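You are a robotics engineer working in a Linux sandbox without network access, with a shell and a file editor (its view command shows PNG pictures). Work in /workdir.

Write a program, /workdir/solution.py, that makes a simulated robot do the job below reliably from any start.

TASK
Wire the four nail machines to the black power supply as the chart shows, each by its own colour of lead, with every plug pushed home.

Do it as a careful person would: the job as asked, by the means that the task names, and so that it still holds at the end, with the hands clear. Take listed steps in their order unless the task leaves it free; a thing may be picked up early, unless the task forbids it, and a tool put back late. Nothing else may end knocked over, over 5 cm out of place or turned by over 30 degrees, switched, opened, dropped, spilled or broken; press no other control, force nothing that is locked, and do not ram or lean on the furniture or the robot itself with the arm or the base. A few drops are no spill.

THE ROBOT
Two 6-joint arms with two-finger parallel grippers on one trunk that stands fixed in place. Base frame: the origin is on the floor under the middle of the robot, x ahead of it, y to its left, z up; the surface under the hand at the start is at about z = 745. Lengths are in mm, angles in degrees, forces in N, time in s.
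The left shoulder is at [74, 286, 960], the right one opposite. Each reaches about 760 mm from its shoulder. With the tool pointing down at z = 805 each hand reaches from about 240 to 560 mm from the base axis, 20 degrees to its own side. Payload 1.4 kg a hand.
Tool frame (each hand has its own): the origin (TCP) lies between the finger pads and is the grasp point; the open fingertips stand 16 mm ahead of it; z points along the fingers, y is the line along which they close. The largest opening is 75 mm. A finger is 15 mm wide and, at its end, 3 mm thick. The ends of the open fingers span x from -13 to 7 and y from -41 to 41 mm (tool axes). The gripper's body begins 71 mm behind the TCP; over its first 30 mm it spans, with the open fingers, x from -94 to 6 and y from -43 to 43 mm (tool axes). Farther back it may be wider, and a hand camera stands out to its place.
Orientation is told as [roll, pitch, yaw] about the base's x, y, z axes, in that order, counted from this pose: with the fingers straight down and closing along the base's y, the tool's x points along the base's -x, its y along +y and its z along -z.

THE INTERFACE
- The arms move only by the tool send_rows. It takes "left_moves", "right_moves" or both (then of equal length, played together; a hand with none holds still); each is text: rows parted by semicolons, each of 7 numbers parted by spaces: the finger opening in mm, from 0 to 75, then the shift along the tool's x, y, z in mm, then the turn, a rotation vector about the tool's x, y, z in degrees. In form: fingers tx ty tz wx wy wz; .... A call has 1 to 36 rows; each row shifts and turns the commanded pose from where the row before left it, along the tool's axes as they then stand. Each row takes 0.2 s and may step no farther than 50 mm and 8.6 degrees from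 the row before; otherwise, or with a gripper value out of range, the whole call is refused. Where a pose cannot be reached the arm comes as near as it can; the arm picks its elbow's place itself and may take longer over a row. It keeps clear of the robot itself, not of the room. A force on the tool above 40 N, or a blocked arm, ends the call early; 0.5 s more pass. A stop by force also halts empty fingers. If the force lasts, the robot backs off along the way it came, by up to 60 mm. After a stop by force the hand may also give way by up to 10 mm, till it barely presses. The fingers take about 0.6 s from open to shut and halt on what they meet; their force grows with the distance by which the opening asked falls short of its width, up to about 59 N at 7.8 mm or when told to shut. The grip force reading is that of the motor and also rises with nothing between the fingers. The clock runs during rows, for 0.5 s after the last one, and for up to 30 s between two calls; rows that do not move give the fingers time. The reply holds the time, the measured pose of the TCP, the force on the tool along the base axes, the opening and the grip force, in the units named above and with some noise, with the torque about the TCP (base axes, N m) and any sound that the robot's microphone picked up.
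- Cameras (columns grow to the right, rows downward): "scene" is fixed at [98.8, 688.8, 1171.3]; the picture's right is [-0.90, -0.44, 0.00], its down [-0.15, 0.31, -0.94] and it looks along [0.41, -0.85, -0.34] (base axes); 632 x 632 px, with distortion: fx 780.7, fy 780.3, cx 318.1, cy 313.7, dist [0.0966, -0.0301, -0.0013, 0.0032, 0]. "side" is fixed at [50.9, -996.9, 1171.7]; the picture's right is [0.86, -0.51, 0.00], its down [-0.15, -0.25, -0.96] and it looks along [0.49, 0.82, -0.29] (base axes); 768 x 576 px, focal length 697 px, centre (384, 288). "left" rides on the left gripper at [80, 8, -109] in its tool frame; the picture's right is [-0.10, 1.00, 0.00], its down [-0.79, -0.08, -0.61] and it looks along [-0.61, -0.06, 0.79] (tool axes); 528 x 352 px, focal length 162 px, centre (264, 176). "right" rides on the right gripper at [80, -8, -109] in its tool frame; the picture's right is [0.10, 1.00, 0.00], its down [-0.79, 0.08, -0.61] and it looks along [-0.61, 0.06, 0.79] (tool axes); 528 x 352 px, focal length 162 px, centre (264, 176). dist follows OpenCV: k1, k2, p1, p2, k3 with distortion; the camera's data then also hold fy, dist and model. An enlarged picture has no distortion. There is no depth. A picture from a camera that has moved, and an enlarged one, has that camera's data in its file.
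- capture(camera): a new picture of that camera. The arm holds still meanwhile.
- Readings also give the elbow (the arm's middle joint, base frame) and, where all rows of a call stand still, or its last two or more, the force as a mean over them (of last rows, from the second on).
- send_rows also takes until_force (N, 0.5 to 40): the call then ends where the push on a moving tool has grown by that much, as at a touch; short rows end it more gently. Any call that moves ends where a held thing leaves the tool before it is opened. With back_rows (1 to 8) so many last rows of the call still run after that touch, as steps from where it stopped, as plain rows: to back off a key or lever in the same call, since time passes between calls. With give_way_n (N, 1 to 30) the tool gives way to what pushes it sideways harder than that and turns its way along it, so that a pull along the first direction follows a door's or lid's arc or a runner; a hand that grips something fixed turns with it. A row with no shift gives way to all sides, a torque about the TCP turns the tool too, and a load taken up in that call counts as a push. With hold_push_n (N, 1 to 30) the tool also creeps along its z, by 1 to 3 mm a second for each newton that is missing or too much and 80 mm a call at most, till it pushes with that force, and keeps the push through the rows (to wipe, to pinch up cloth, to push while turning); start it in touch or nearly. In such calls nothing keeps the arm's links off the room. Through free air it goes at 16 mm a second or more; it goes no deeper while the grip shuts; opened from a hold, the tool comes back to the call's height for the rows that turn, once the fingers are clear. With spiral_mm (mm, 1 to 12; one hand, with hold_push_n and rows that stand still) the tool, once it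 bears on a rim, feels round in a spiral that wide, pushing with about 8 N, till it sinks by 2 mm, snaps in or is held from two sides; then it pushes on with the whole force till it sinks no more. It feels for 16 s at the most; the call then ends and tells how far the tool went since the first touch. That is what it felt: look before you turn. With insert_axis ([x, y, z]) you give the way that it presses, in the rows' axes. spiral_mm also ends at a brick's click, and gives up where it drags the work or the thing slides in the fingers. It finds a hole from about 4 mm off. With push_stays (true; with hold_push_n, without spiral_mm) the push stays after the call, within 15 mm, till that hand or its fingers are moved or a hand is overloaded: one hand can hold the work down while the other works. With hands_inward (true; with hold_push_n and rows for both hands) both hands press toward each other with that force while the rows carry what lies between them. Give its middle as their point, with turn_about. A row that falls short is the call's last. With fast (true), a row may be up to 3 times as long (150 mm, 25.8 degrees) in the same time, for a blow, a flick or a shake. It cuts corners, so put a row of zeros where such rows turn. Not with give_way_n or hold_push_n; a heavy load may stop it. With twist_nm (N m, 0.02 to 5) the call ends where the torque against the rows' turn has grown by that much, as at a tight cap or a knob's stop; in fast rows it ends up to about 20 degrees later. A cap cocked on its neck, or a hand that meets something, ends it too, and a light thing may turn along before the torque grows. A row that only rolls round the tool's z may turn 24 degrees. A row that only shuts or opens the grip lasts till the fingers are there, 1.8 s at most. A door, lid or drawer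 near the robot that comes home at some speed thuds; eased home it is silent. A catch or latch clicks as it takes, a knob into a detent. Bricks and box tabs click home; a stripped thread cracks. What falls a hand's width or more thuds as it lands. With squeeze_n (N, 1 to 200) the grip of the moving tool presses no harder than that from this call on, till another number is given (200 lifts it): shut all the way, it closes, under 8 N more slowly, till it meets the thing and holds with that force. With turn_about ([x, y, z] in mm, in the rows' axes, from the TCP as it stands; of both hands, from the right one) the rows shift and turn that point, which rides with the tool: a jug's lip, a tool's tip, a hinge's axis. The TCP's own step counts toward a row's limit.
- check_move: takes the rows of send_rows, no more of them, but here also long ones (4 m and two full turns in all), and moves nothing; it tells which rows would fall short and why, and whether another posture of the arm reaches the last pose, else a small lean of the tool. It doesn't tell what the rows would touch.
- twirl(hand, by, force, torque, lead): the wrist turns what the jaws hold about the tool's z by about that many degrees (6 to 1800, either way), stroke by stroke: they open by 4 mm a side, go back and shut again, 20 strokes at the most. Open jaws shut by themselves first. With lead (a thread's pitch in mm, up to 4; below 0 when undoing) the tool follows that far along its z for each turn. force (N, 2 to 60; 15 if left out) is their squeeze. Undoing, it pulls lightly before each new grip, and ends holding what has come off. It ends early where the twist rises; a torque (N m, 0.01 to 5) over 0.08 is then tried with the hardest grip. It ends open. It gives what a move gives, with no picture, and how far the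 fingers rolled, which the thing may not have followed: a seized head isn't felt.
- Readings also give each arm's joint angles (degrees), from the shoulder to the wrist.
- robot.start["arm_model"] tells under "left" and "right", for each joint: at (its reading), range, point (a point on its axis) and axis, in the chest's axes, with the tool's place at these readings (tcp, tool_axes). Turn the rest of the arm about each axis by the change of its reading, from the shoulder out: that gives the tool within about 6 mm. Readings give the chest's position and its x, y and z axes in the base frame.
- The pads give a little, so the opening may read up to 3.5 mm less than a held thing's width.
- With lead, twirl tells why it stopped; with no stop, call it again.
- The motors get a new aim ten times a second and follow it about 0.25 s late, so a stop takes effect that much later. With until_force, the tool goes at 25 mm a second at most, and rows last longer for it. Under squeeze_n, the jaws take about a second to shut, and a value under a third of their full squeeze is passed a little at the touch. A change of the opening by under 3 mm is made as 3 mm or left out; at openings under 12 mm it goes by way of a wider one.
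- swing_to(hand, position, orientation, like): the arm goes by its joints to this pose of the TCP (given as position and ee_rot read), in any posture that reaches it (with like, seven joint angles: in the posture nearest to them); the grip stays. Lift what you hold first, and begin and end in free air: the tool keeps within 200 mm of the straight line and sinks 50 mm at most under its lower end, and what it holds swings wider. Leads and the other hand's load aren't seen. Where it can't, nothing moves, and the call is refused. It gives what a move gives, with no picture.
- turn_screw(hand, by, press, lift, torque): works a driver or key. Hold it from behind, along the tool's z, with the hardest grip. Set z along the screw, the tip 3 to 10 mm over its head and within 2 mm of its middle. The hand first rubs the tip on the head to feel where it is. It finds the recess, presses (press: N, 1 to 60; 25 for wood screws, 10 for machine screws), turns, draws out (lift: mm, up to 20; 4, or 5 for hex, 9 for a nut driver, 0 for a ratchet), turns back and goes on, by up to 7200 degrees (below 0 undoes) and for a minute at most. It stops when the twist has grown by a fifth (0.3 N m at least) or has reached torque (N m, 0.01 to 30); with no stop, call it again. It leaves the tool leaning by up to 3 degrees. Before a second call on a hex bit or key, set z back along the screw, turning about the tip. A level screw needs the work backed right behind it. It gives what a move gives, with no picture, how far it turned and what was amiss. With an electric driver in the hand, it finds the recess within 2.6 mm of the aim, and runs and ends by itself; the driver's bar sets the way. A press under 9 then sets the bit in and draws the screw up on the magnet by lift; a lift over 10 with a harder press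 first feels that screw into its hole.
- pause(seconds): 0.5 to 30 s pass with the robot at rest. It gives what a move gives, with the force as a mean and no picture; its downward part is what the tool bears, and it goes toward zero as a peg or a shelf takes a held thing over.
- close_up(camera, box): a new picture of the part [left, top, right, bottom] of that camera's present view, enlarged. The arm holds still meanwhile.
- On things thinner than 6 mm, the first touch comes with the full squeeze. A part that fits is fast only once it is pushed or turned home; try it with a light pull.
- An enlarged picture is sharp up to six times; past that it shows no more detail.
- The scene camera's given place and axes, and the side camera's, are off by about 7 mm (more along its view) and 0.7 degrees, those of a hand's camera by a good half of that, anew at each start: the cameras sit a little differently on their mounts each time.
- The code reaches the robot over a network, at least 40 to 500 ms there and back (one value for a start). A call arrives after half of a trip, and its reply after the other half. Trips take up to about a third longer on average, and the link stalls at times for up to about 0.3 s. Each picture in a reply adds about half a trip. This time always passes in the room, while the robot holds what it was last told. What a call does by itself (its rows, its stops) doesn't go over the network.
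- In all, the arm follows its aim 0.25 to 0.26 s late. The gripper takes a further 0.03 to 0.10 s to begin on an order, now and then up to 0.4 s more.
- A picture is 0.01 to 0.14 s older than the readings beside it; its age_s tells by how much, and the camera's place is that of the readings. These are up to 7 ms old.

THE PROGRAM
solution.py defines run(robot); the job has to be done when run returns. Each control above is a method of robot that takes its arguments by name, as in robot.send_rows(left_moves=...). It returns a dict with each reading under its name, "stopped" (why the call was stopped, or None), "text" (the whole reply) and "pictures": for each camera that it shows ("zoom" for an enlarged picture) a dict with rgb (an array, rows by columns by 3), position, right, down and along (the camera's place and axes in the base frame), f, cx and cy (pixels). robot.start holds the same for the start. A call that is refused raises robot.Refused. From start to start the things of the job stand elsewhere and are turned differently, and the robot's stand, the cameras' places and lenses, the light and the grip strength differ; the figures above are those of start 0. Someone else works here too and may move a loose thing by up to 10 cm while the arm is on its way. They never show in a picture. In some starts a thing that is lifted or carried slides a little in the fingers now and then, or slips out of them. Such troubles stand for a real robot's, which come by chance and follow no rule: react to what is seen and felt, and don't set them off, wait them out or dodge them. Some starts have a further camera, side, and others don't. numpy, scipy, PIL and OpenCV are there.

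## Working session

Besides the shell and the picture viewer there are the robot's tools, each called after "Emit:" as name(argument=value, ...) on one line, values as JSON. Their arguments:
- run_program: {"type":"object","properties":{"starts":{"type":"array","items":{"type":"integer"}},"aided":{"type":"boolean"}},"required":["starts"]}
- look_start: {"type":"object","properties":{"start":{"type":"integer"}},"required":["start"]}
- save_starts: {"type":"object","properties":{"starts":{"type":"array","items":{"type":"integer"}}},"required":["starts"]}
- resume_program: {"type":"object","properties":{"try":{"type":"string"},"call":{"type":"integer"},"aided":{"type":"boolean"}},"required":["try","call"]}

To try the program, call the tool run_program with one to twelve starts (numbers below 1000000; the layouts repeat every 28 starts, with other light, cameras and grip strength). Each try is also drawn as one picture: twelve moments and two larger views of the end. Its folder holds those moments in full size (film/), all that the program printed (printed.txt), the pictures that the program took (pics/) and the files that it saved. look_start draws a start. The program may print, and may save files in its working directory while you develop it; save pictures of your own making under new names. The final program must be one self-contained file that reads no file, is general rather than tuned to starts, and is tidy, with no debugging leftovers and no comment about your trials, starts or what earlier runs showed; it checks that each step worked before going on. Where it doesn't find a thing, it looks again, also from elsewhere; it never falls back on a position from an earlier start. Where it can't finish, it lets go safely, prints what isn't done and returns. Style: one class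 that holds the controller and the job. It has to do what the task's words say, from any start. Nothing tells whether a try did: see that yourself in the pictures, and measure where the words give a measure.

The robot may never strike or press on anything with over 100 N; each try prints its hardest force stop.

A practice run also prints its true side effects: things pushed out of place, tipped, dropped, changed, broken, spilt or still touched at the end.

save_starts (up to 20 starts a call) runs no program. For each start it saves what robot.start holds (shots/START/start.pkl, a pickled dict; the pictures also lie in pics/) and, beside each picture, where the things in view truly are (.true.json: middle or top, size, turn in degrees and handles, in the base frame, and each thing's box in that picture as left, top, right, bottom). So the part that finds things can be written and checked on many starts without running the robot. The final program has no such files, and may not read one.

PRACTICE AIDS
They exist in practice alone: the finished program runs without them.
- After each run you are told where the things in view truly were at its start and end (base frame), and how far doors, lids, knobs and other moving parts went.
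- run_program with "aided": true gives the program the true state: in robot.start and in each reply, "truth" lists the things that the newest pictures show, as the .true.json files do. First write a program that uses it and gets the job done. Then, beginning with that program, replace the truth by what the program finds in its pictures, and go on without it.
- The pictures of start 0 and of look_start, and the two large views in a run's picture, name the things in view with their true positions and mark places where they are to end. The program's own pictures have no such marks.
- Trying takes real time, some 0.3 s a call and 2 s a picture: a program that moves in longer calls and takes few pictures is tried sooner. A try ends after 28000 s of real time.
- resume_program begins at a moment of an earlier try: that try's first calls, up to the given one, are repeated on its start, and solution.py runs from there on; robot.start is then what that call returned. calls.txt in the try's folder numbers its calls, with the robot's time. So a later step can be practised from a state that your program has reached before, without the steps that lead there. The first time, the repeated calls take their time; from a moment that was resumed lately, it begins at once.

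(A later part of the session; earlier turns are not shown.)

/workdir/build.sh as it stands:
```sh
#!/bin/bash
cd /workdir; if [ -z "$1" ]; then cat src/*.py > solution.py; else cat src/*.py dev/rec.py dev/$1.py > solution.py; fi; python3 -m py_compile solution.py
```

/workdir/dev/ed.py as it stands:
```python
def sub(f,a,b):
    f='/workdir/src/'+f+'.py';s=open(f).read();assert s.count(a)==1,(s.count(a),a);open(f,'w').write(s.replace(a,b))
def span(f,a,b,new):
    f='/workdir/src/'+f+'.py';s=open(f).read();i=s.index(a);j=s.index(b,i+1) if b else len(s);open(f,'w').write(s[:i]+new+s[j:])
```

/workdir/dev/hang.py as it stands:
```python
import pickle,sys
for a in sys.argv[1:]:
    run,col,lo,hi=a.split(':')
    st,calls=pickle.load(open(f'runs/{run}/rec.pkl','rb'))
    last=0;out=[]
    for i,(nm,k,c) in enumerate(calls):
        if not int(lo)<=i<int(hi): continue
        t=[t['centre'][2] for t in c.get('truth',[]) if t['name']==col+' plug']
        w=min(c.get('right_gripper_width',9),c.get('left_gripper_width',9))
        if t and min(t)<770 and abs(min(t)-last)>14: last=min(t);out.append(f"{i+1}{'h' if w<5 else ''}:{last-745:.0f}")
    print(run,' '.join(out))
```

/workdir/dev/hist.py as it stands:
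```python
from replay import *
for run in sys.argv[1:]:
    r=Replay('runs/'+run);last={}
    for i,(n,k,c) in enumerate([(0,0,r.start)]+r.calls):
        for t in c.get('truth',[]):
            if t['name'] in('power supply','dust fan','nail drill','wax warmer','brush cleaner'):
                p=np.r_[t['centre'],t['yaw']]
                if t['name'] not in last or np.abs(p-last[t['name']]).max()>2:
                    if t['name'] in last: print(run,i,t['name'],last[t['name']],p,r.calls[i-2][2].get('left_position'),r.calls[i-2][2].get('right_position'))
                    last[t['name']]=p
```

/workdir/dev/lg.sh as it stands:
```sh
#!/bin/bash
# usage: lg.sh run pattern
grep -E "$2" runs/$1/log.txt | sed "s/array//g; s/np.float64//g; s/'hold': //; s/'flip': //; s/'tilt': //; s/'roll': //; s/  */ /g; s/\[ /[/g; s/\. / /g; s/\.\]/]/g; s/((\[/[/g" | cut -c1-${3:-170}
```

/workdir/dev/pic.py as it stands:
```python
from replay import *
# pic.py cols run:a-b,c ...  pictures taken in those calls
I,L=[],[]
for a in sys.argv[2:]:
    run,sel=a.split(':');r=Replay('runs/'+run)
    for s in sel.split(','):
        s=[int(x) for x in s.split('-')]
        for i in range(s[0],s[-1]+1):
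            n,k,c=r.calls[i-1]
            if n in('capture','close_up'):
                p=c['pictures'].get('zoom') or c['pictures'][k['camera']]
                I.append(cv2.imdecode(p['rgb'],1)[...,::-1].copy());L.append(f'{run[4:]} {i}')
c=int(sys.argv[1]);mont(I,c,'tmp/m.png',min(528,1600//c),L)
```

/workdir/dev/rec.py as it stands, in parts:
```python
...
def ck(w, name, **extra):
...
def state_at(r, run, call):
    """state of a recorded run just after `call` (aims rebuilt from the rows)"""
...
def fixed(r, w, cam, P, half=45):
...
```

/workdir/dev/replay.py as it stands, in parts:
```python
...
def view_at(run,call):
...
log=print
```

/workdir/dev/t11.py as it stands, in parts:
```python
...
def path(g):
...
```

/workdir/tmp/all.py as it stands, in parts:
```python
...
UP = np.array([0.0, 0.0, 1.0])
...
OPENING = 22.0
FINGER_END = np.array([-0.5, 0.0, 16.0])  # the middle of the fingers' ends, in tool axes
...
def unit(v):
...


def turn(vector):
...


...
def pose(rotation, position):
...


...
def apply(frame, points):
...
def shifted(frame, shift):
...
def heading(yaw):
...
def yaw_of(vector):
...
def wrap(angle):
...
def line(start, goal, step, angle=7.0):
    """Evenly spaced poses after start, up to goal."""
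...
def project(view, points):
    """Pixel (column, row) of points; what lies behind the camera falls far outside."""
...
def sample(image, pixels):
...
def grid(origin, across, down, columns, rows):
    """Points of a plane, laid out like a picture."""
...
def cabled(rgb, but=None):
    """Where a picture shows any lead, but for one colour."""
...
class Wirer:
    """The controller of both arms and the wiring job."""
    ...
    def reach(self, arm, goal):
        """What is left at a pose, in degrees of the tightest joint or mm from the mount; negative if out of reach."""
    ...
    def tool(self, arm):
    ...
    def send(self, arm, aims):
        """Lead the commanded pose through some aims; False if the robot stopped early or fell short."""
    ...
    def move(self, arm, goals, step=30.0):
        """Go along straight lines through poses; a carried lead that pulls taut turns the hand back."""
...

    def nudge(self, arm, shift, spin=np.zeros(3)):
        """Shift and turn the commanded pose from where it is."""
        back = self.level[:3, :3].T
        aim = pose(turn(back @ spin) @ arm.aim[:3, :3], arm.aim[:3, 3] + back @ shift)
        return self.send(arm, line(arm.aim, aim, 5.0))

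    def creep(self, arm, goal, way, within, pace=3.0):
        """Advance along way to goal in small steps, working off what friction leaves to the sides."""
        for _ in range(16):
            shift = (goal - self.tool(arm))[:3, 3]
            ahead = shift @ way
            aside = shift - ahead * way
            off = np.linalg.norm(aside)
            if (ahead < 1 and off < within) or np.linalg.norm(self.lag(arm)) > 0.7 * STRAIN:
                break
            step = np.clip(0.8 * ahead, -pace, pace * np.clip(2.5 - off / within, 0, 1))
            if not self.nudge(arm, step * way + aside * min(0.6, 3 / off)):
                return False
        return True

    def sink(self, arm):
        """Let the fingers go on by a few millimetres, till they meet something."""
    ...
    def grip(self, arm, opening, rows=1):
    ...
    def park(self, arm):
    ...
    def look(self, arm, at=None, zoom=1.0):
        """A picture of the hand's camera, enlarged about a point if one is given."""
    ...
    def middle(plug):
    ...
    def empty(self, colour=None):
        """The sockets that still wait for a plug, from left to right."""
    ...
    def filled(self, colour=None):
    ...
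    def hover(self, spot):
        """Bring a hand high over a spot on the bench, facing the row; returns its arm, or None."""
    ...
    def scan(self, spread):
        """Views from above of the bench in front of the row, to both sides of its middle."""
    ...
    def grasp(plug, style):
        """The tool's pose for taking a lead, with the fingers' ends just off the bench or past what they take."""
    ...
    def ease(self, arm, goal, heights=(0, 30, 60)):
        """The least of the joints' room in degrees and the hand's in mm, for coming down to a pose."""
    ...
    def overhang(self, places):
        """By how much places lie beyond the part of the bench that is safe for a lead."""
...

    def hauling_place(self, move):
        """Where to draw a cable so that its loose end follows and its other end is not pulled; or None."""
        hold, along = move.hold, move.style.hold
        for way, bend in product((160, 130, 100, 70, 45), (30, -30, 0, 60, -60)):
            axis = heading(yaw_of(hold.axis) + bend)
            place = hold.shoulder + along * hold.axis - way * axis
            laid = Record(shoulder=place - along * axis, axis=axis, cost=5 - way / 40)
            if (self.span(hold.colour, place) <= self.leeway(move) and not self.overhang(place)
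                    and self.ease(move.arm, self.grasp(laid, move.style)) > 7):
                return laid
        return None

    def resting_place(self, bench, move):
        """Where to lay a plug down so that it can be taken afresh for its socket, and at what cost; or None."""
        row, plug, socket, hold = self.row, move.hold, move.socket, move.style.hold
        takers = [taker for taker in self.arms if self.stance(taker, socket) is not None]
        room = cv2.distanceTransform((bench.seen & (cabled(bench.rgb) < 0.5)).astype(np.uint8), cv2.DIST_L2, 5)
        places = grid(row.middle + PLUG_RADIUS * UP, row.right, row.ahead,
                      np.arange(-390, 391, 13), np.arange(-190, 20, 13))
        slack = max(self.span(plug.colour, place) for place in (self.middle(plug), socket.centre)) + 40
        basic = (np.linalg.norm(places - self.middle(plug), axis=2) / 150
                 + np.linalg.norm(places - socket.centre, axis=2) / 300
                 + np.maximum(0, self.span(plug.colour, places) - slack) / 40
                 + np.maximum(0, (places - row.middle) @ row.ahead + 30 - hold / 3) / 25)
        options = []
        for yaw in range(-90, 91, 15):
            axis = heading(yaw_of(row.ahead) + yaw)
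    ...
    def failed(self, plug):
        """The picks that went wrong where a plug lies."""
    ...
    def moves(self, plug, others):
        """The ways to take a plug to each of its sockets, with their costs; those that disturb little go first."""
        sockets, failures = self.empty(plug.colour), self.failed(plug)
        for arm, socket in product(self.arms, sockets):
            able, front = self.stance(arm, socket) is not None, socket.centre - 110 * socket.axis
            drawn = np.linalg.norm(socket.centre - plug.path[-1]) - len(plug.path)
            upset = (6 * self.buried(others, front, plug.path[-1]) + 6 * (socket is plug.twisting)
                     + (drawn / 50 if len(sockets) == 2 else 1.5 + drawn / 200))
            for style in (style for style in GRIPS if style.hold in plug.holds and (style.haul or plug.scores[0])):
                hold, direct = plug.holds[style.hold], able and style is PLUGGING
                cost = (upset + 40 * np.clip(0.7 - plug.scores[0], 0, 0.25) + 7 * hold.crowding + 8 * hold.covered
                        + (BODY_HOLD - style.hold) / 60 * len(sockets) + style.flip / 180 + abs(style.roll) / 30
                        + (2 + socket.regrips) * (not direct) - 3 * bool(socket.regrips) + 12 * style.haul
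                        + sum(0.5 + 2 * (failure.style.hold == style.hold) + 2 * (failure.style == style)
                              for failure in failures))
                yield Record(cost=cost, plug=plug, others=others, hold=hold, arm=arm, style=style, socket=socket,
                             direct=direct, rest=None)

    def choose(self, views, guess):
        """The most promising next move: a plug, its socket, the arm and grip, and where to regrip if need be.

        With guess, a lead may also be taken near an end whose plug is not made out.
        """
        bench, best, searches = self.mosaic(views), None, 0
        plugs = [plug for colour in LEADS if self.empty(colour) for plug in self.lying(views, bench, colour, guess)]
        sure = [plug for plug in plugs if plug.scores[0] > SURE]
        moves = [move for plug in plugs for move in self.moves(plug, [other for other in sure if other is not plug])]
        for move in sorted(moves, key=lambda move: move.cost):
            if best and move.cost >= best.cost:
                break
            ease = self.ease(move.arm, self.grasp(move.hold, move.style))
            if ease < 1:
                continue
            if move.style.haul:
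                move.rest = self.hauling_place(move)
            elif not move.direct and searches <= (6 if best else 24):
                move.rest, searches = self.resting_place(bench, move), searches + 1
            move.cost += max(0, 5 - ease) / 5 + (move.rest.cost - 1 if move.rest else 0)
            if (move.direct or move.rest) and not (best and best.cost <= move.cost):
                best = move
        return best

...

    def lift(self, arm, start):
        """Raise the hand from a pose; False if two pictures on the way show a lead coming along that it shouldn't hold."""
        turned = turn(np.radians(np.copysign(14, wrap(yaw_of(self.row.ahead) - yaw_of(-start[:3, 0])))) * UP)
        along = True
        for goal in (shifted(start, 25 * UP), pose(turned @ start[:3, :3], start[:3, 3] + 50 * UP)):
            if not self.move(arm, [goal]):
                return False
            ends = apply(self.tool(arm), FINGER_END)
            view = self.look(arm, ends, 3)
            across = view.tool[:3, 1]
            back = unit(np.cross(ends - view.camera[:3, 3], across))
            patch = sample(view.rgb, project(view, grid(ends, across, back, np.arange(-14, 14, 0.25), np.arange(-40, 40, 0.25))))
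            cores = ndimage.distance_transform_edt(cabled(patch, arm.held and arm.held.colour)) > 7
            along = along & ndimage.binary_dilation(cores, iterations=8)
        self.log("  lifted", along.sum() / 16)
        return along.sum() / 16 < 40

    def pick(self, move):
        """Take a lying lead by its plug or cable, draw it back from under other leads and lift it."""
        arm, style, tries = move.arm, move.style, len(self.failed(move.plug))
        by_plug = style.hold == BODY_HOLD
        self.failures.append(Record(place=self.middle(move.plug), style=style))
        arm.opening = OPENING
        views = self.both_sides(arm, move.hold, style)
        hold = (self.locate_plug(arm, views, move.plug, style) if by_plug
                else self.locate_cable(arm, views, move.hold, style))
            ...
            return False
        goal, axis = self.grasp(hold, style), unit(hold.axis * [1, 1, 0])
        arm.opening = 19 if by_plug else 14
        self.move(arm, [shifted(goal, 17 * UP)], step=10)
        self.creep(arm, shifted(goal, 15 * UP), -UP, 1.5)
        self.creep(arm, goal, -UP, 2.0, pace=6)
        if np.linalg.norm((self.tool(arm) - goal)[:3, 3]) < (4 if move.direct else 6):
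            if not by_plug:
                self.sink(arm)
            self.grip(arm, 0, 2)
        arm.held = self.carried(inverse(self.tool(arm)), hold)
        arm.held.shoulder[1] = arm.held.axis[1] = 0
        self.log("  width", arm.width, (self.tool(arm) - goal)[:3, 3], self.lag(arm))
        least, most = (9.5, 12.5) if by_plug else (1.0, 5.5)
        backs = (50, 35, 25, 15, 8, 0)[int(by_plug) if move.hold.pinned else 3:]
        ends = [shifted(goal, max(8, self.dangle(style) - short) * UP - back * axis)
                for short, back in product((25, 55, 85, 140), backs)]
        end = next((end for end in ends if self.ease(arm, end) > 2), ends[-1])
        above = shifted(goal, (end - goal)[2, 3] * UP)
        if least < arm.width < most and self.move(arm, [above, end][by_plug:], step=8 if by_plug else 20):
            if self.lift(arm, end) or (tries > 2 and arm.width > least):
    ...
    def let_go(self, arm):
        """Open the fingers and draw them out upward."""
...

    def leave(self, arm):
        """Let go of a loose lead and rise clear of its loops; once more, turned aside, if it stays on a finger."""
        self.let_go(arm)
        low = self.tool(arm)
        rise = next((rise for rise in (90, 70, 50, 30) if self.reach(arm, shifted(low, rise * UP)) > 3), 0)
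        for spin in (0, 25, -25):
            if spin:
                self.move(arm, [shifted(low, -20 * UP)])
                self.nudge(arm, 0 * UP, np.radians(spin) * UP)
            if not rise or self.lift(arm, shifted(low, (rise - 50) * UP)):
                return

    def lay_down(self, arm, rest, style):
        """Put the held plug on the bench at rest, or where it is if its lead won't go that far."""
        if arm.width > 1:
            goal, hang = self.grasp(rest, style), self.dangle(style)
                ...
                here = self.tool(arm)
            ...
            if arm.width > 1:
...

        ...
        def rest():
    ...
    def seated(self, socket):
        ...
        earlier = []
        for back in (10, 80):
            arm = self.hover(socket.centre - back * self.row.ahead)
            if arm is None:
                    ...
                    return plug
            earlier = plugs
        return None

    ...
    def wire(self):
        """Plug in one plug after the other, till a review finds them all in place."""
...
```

```bash
cd /workdir && export OMP_NUM_THREADS=1 OPENBLAS_NUM_THREADS=1 && cat dev/y.py | head -12 | cut -c1-200; cat > tmp/e.py <<'EOF'
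import sys; sys.path.insert(0,'dev')
from ed import *
span('40_plan','    def hauling_place(self, move):','    def resting_place(','''    def hauling_place(self, move):
        """Where to draw a cable so that its loose end follows and its other end is not pulled; or None.

        A lead that hangs over the edge is first reeled in, by sliding the open fingers along the bench with it.
        """
        row, hold, along = self.row, move.hold, move.style.hold
        spot, hanging = hold.shoulder + along * hold.axis, self.overhang(move.plug.shoulder) > 25
        inward = np.copysign(1, (row.middle - spot) @ row.right) * row.right
        slides = (420, 360, 300, 240, 0) if hanging and self.filled(hold.colour) else (0,)
        for slide, way, bend in product(slides, (160, 130, 100, 70, 45), (0, 30, -30, 60, -60)):
            start, axis = spot + slide * inward, heading(yaw_of(-row.ahead if slide else hold.axis) + bend)
            laid = Record(shoulder=start - (way + along) * axis, axis=axis, slide=slide * inward,
                          cost=9 - way / 40 - slide / 100)
            leeway = max(self.leeway(move), self.span(hold.colour, start))
            if (self.span(hold.colour, start - way * axis) <= leeway and not self.overhang(start - way * axis)
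                    and all(self.ease(move.arm, shifted(self.grasp(hold, move.style), share * laid.slide)) > 1
                            for share in (1, 0.7, 0.35))
                    and self.ease(move.arm, self.grasp(laid, move.style)) > 7):
                return laid
        return None

''')
sub('50_act','''                self.sink(arm)
''','''                self.sink(arm)
            if style.haul and move.rest.slide.any():
                goal, hold.shoulder = shifted(goal, move.rest.slide), hold.shoulder + move.rest.slide
                self.nudge(arm, move.rest.slide - 2 * UP)
''')
sub('40_plan','''                     + (drawn / 50 if len(sockets) == 2 else 1.5 + drawn / 200))
''','''                     + (drawn / 50 if len(sockets) == 2 else 1.5 + drawn / 200 - peril))
''')
sub('40_plan','''        sockets, failures = self.empty(plug.colour), self.failed(plug)
''','''        sockets, failures = self.empty(plug.colour), self.failed(plug)
        peril = min(12, self.overhang(self.middle(plug) - 50 * self.row.ahead) / 3)
''')
sub('40_plan','''with their costs; those that disturb little go first."""''','''with their costs.

        Those go first that disturb little, or that save a plug from being swept off the bench.
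        """''')
EOF
python3 tmp/e.py && ./build.sh x && python3 dev/ch.py 8 026_start80:743 025_start49:730 024_start56:640 024_start60:752 024_start63:585 2>&1 | tail | cut -c1-200; grep -h NOTAGAIN -B3 runs/026_start7[57]/log.txt | cut -c1-120; grep -hE "lifted" runs/026_*/log.txt | awk '$3>20{printf "%d ", $3}'; grep -hE "lifted" runs/026_*/log.txt | wc -l
```

```text
def main(r):
    w = state_at(r, RUN, CALL); w.run = RUN; w.failures = []
    for a in w.arms: a.lost = True
    lift = w.lift
    def spy(arm, start):
        ok = lift(arm, start); fixed(r, w, 'scene', w.tool(arm)[:3, 3] - 40 * UP, 130); return ok
    Wirer.lift = staticmethod(spy)
    w.wire(); w.ck(); w.scan(150)
    for a in w.arms: w.park(a)
RUN, CALL = '017_start5', 450
026_start80 743 4 blue outlet 1 right [-120, 180, 5, 0, True] 17.2
025_start49 730 2 blue outlet 1 right [-70, 180, 5, 0, True] 16.4
024_start56 640 9 yellow wax warmer right [-145, 180, 5, 0, True] 17.2
024_start60 752 4 green outlet 3 right [-70, 180, 8, -18, True] 16.1
024_start63 585 10 yellow wax warmer right [-145, 180, 25, 0, True] 17.5
860   review wax warmer [-0.06 -0.36 -0.07] [ 0.   -0.03  0.01] [0.91]
862   review brush cleaner [-3.13  4.19  0.  ] [-0.   -0.08 -0.  ] [0.16]
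864   review brush cleaner [-2. -0.  0.] [0. 0. 0.] [0.]
880   NOTAGAIN brush cleaner
--
686   review nail drill [-0.41  0.09 -0.04] [-0.    0.01 -0.03] [0.92]
688   review dust fan [-0.81 -3.41 -0.05] [-0.    0.04 -0.01] [1.]
690   review outlet 1 [-4.16 -1.47 -0.01] [-0.    0.01 -0.  ] [0.03]
715   NOTAGAIN outlet 1
168 195 210 149 98 140 56 60 25 33 54 45 38 32 37 31 57 88 30 23 26 34 70 45 54 64 57 36 43 58 28 50 41 61 20 213
```

View /workdir/tmp/m.png

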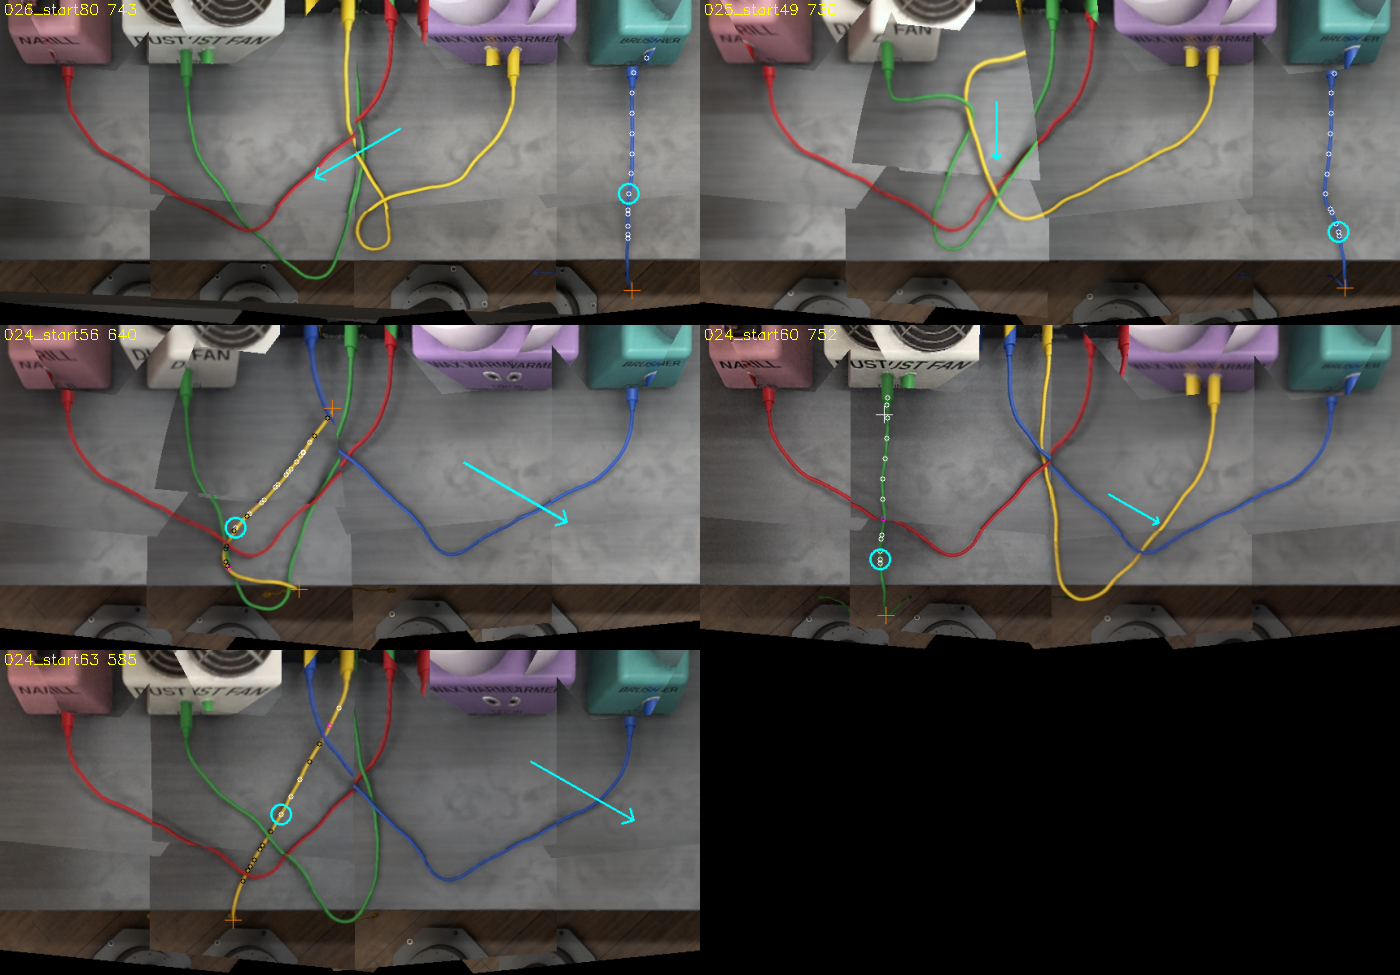

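```bash
cd /workdir && export OMP_NUM_THREADS=1 OPENBLAS_NUM_THREADS=1 && cat > tmp/e.py <<'EOF'
import sys; sys.path.insert(0,'dev')
from ed import *
span('40_plan','    def hauling_place(self, move):','    def resting_place(','''    def reeling(self, bench, move):
        """The longest slide along the row by which open fingers can reel in a lead that hangs over the edge."""
        row, hold = self.row, move.hold
        spot, others = hold.shoulder + move.style.hold * hold.axis, cabled(bench.rgb, hold.colour)
        hanging = self.overhang(move.plug.shoulder) > 25 and self.filled(hold.colour)
        for length, way in product(range(420, 150, -40), (row.right, -row.right)) if hanging else ():
            lane = grid(spot, way, row.ahead, np.arange(length - 70), np.arange(-8, 9))
            if (sample(others, project(bench, lane)).sum() < 10 and (spot - row.middle) @ way + length < 520
                    and all(self.ease(move.arm, shifted(self.grasp(hold, move.style), share * length * way)) > 1
                            for share in (1, 0.7, 0.35))):
                return length * way
        return np.zeros(3)

    def hauling_place(self, bench, move):
        """Where to draw a cable so that its loose end follows and its other end is not pulled; or None."""
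        hold, along, slide = move.hold, move.style.hold, self.reeling(bench, move)
        start = hold.shoulder + along * hold.axis + slide
        leeway = max(self.leeway(move), self.span(hold.colour, start))
        for way, bend in product((160, 130, 100, 70, 45), (30, -30, 0, 60, -60)):
            axis = heading(yaw_of(hold.axis) + bend)
            laid = Record(shoulder=start - (way + along) * axis, axis=axis, slide=slide,
                          cost=9 - way / 40 - np.linalg.norm(slide) / 100)
            if (self.span(hold.colour, start - way * axis) <= leeway and not self.overhang(start - way * axis)
                    and self.ease(move.arm, self.grasp(laid, move.style)) > 7):
                return laid
        return None

''')
sub('40_plan','self.hauling_place(move)','self.hauling_place(bench, move)')
EOF
python3 tmp/e.py; cat > dev/y.py <<'EOF'
def main(r):
    w = state_at(r, RUN, CALL); w.run = RUN; w.failures = []; w.strained = False
    for a in w.arms: a.lost = True
    lift = w.lift
    def spy(arm, start):
        ok = lift(arm, start); fixed(r, w, 'scene', w.tool(arm)[:3, 3] - 40 * UP, 170); return ok
    Wirer.lift = staticmethod(spy)
    w.wire(); w.ck(); w.scan(150)
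    for a in w.arms: w.park(a)
RUN, CALL = '026_start80', 743
EOF
./build.sh y && python3 dev/ch.py 8 026_start80:743 025_start49:730 024_start60:752 2>&1 | tail | cut -c1-200
```

```text
026_start80 743 3 blue outlet 1 right [-120, 180, 5, 0, True] 18.4
025_start49 730 3 blue outlet 1 right [-70, 180, 5, 0, True] 16.4
024_start60 752 3 green outlet 3 left [-70, 180, 5, 0, True] 16.7
```

Emit:
resume_program(try="026_start80", call=743, aided=true)

```text
start 80: the program ran to its end; ended at 1330 s after 166 calls; force stops 0; side effects: brush cleaner tipped; blue lead is still touched; picture: runs/027_start80/film.png
truly, at the start (base frame, mm): red lead middle [383.0, -220.0, 747.0]; red plug middle [332.0, -65.0, 751.0], turned -157.0 degrees; red plug middle [373.0, -48.0, 751.0], turned 25.0 degrees; green lead middle [247.0, 175.0, 747.0]; green plug middle [288.0, 10.0, 751.0], turned -159.0 degrees; green plug middle [330.0, 27.0, 751.0], turned -160.0 degrees; yellow lead middle [395.0, 253.0, 747.0]; yellow plug middle [373.0, 84.0, 751.0], turned 5.0 degrees; yellow plug middle [417.0, 84.0, 751.0], turned 172.0 degrees; blue lead middle [314.0, -304.0, 747.0]; blue plug middle [274.0, -139.0, 751.0], turned 180.0 degrees; blue plug middle [319.0, -134.0, 751.0], turned 16.0 degrees; dust fan middle [489.0, 175.0, 779.0], turned -88.0 degrees; wax warmer middle [503.0, -215.0, 796.0], turned -88.0 degrees; nail drill middle [484.0, 325.0, 791.0], turned -88.0 degrees; power supply middle [621.0, -15.0, 779.0], turned -88.0 degrees
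truly, at the end (base frame, mm): red lead middle [333.0, 105.0, 759.0]; red plug middle [424.0, 323.0, 779.0], turned -90.0 degrees; red plug middle [499.0, -83.0, 779.0], turned -72.0 degrees; green lead middle [307.0, 38.0, 755.0]; green plug middle [497.0, -41.0, 779.0], turned -91.0 degrees; green plug middle [430.0, 173.0, 779.0], turned -119.0 degrees; yellow lead middle [329.0, -82.0, 757.0]; yellow plug middle [496.0, 1.0, 779.0], turned 127.0 degrees; yellow plug middle [444.0, -215.0, 779.0], turned 88.0 degrees; blue lead middle [286.0, -538.0, 733.0]; blue plug middle [233.0, -522.0, 451.0], turned -83.0 degrees; blue plug middle [410.0, -527.0, 851.0], turned -133.0 degrees; brush cleaner middle [425.0, -518.0, 790.0], turned -60.0 degrees; gel polish bottle middle [327.0, -636.0, 780.0], turned -88.0 degrees; gel polish bottle middle [392.0, -634.0, 780.0], turned -88.0 degrees; gel polish bottle middle [330.0, -701.0, 780.0], turned -88.0 degrees
   ~~~~~~~~~~~~^^
Refused: 734 is not a number from 0 to 632
```

```bash
cd /workdir && export OMP_NUM_THREADS=1 OPENBLAS_NUM_THREADS=1 && dev/lg.sh 027_start80 "MOVE|STRAIN|width|lifted|AGAIN|SHORT" 120 | head -16; python3 dev/hang.py 027_start80:blue:0:200; python3 dev/hist.py 027_start80 | cut -c13-90 | head -4; python3 dev/pic.py 4 027_start80:26-75
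```

```text
22 MOVE blue [181 -375 3] outlet 1 right {-120, 180, 5, 0, 'haul': True} 18.8 [311., -146., 3]), 114)
41 width 1.6 [10.74 -22.62 -11.52] [-7.83 17.29 -1.59]
42 STRAIN [-9.06 19.78 1.8 ]
49 lifted 6.5625
59 MOVE blue [464 -326 6] outlet 1 right {-80, 0, 25, 0, 'haul': False} 6.2 [404., -333., 6]), -44)
80 NOTAGAIN brush cleaner
99 width 2.2 [0.67 -1.23 -10.57] [-0.42 -0.69 -2.3 ]
108 STRAIN [12.49 -1.27 15.64]
112 STRAIN [-2.38 -10.41 -24.67]
119 lifted 0.0
138 MOVE blue [196 -158 3] outlet 1 right {-95, 180, 5, 0, 'haul': True} 16.5 [365., -541., 3]), 180)
159 width 2.7 [-3.35 12.52 -9.48] [2.61 -10.46 -5.7 ]
165 lifted 0.0
 if self.lift(arm, end) or (tries > 2 and arm.width > least):
027_start80 1:-398 39:-321 164h:-295
39 brush cleaner [ 507. -364.  797.  -88.] [ 500. -361.  797.  -98.] [261.2, 4
40 brush cleaner [ 500. -361.  797.  -98.] [ 477. -344.  797. -133.] [261.2, 4
42 brush cleaner [ 477. -344.  797. -133.] [ 475. -341.  797. -135.] [261.2, 4
101 brush cleaner [ 475. -341.  797. -135.] [ 478. -348.  803. -136.] [261.8, 
```

View /workdir/tmp/m.png

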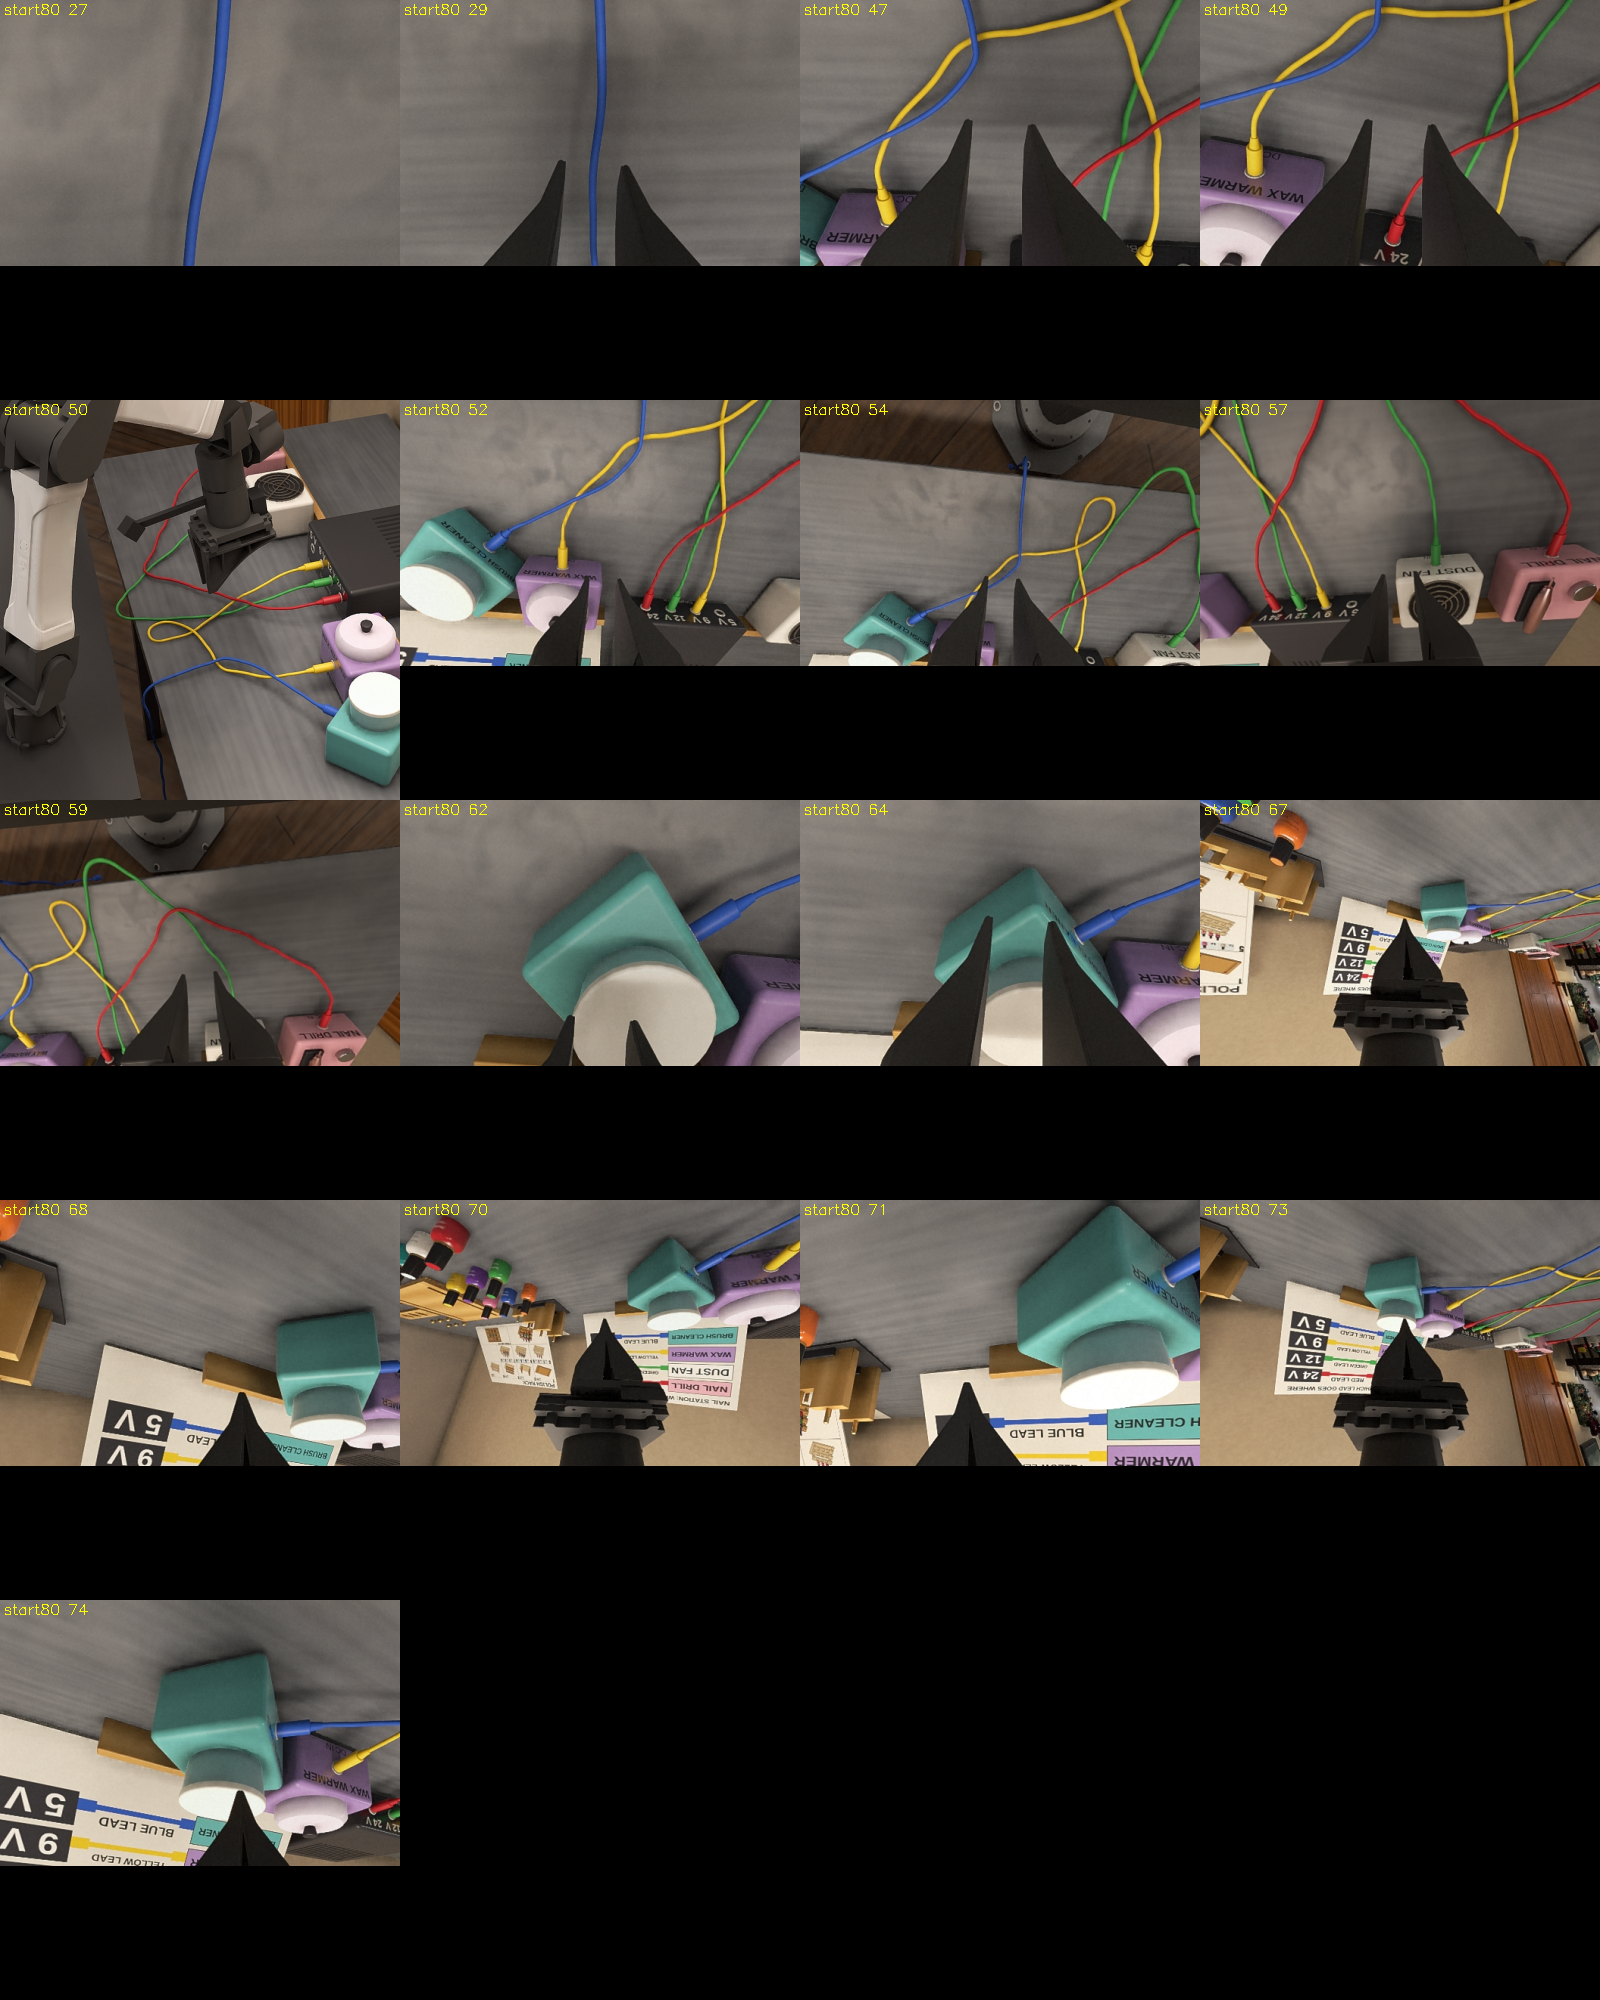

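```bash
cd /workdir && export OMP_NUM_THREADS=1 OPENBLAS_NUM_THREADS=1 && cp tmp/src_026/* src/ && cat > tmp/e.py <<'EOF'
import sys; sys.path.insert(0,'dev')
from ed import *
sub('40_plan','''                     + (drawn / 50 if len(sockets) == 2 else 1.5 + drawn / 200))
''','''                     + (drawn / 50 if len(sockets) == 2 else 1.5 + drawn / 200) - peril)
''')
sub('40_plan','''        sockets, failures = self.empty(plug.colour), self.failed(plug)
''','''        sockets, failures = self.empty(plug.colour), self.failed(plug)
        peril = min(12, self.overhang(self.middle(plug) - 50 / len(sockets) * self.row.ahead) / 3)
''')
sub('40_plan','''with their costs; those that disturb little go first."""''','''with their costs.

        Those go first that disturb little, or that save a plug from being swept off the bench.
        """''')
sub('40_plan','np.arange(-190, 20, 13)','np.arange(-164, 20, 13)')
sub('50_act','''        for back in (10, 80):
            arm = self.hover(socket.centre - back * self.row.ahead)''','''        for aside in (0, 70, -70):
            arm = self.hover(socket.centre - 10 * self.row.ahead + aside * self.row.right)''')
sub('50_act','            earlier = plugs\n','            earlier += plugs\n')
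EOF
python3 tmp/e.py; A=""; for f in runs/026_*/log.txt; do r=$(basename $(dirname $f)); awk -v r=$r '/MOVE/{n=0} /width/{w=$3} /lifted/{n++; if($3>40) print r,$1,n,w,$3}' $f; done | tee tmp/l.txt | tr '\n' ';'; python3 dev/pic.py 6 $(awk '$3>1{printf "%s:%d,%d ",$1,$2-2,$2}' tmp/l.txt | cut -d' ' -f1-15)
```

```text
026_start69 446 2 2.4 168.375;026_start69 452 3 2.4 195.75;026_start69 458 4 2.4 210.5625;026_start72 293 2 11.1 149.8125;026_start72 299 3 11.1 98.4375;026_start72 305 4 11.1 140.6875;026_start73 620 2 1.6 56.25;026_start73 626 3 1.6 60.0625;026_start75 340 2 10.9 54.8125;026_start75 346 3 10.9 45.8125;026_start76 567 2 2.5 57.875;026_start76 573 3 2.5 88.8125;026_start79 542 1 11.2 70.9375;026_start79 585 1 3.4 45.9375;026_start79 650 2 1.8 54.8125;026_start79 656 3 1.8 64.5625;026_start79 662 4 1.8 57.6875;026_start80 401 2 10.8 43.0;026_start80 407 3 10.8 58.0625;026_start82 182 2 11.1 50.5;026_start82 188 3 11.1 41.0;026_start82 194 4 11.1 61.125;
```

View /workdir/tmp/m.png

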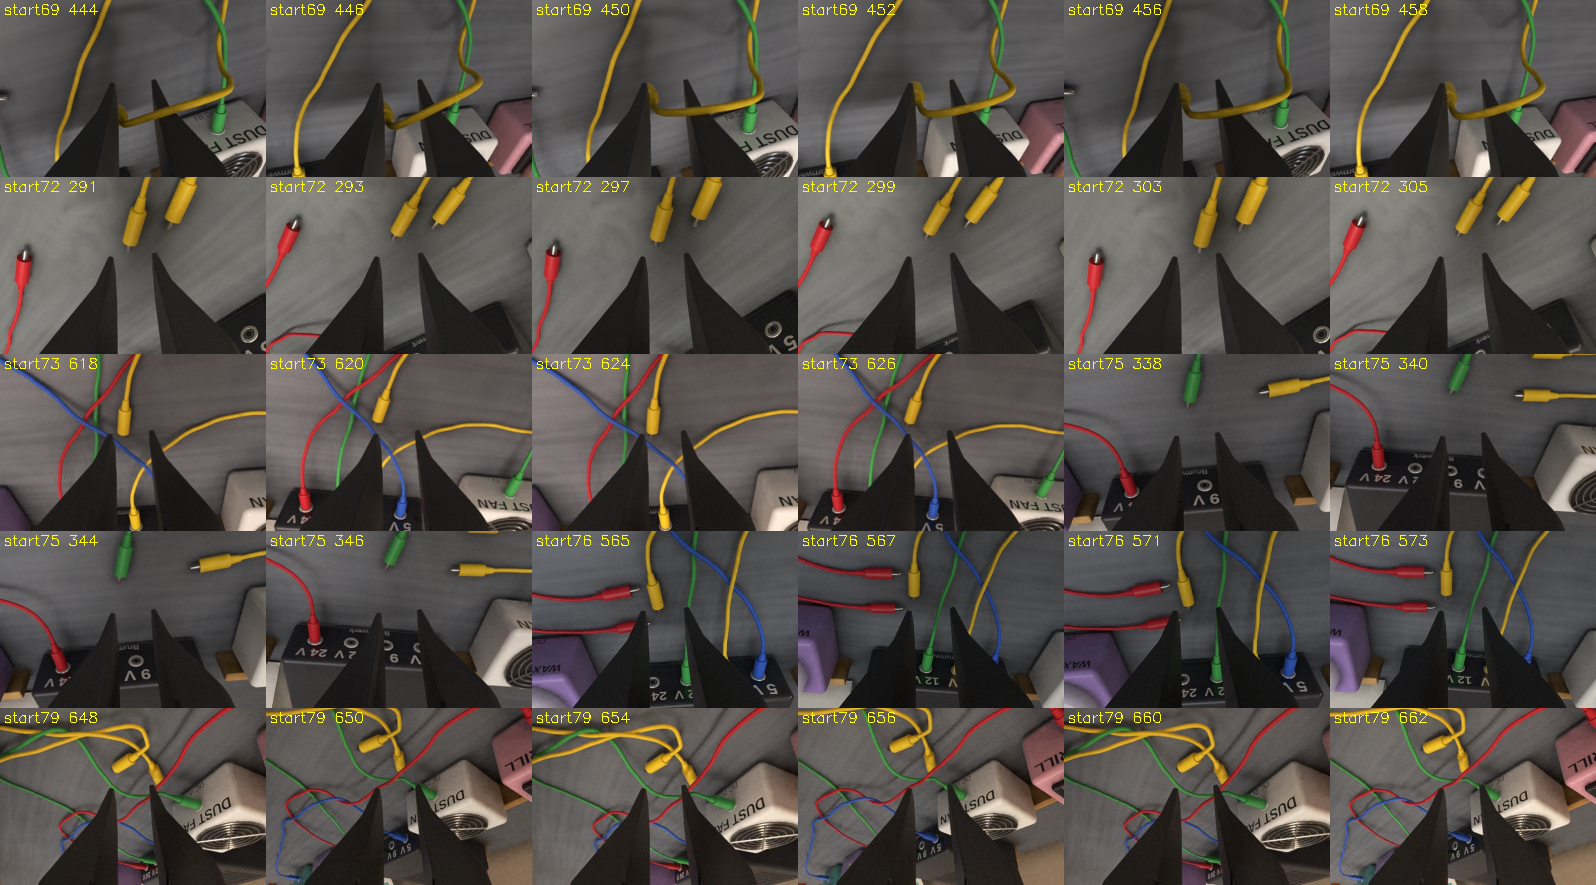

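```bash
cd /workdir && export OMP_NUM_THREADS=1 OPENBLAS_NUM_THREADS=1 && grep -n "def view_at" -A8 dev/replay.py | cut -c1-160; cat > tmp/e.py <<'EOF'
import sys; sys.path.insert(0,'dev')
from ed import *
span('50_act','    def lift(self, arm, start):','    def pick(','''    def at_fingers(self, view):
        """Where a view shows a lead between the empty fingers, or about those that hold another one."""
        held, ends, across = view.arm.held, apply(view.tool, FINGER_END), view.tool[:3, 1]
        onward = unit(np.cross(across, ends - view.camera[:3, 3]))
        points = grid(ends, across, onward, np.arange(-14, 14, 0.25), np.arange(-40, 40 if held else 3, 0.25))
        patch = cabled(sample(view.rgb, project(view, points)), held and held.colour)
        return ndimage.binary_dilation(ndimage.distance_transform_edt(patch) > 7, iterations=8)

    def lift(self, arm, start):
        """Raise the hand from a pose; False if two pictures on the way show a stray lead coming along."""
        turned = turn(np.radians(np.copysign(14, wrap(yaw_of(self.row.ahead) - yaw_of(-start[:3, 0])))) * UP)
        along = True
        for goal in (shifted(start, 25 * UP), pose(turned @ start[:3, :3], start[:3, 3] + 50 * UP)):
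            if not self.move(arm, [goal]):
                return False
            along = along & self.at_fingers(self.look(arm, apply(self.tool(arm), FINGER_END), 3))
        self.log("  lifted", along.sum() / 16)
        return along.sum() / 16 < 40

''')
span('50_act','    def leave(self, arm):','    def lay_down(','''    def leave(self, arm):
        """Let go of a loose lead and rise clear of its loops; if it stays in the fingers, once more and wider."""
        self.let_go(arm)
        low = self.tool(arm)
        rise = next((rise for rise in (90, 70, 50, 30) if self.reach(arm, shifted(low, rise * UP)) > 5), 0)
        for opening in (50, 75):
            if not rise or self.lift(arm, shifted(low, (rise - 50) * UP)) or arm.lost:
                break
            self.move(arm, [low])
            self.grip(arm, opening, 3)
        else:
            self.move(arm, [shifted(low, rise * UP)])
        arm.opening = OPENING

''')
span('10_arm','    def nudge(','    def creep(','''    def nudge(self, arm, shift):
        """Shift the commanded pose from where it is."""
        return self.send(arm, line(arm.aim, shifted(arm.aim, shift @ self.level[:3, :3]), 5.0))

''')
EOF
python3 tmp/e.py; cat > tmp/t.py <<'EOF'
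import sys; sys.path.insert(0,'dev')
from replay import *
for run,n in [('026_start69',446),('026_start69',452),('026_start72',293),('026_start73',620),('026_start76',573),('026_start79',650),('026_start82',182)]:
    m=True
    for k in (n-2,n):
        w,v=view_at(run,k)[:2]; v.arm.held=None; m=m&w.at_fingers(v)
    print(run,n,m.sum()/16)
EOF
python3 tmp/t.py 2>&1 | tail -8
```

```text
30:def view_at(run,call):
31-    w=at(run,call);nm,k,c=w.robot.calls[call-1]
32-    return w,w.look(w.arms[k['camera']=='right'],None if nm=='capture' else np.zeros(3),2)
33-Wirer.log=lambda s,*a:print(*a)
34-Wirer.ck=lambda s:None
35-log=print
026_start69 446 169.5
026_start69 452 193.3125
026_start72 293 0.0
026_start73 620 7.25
026_start76 573 0.0
026_start79 650 0.0
026_start82 182 0.0
```

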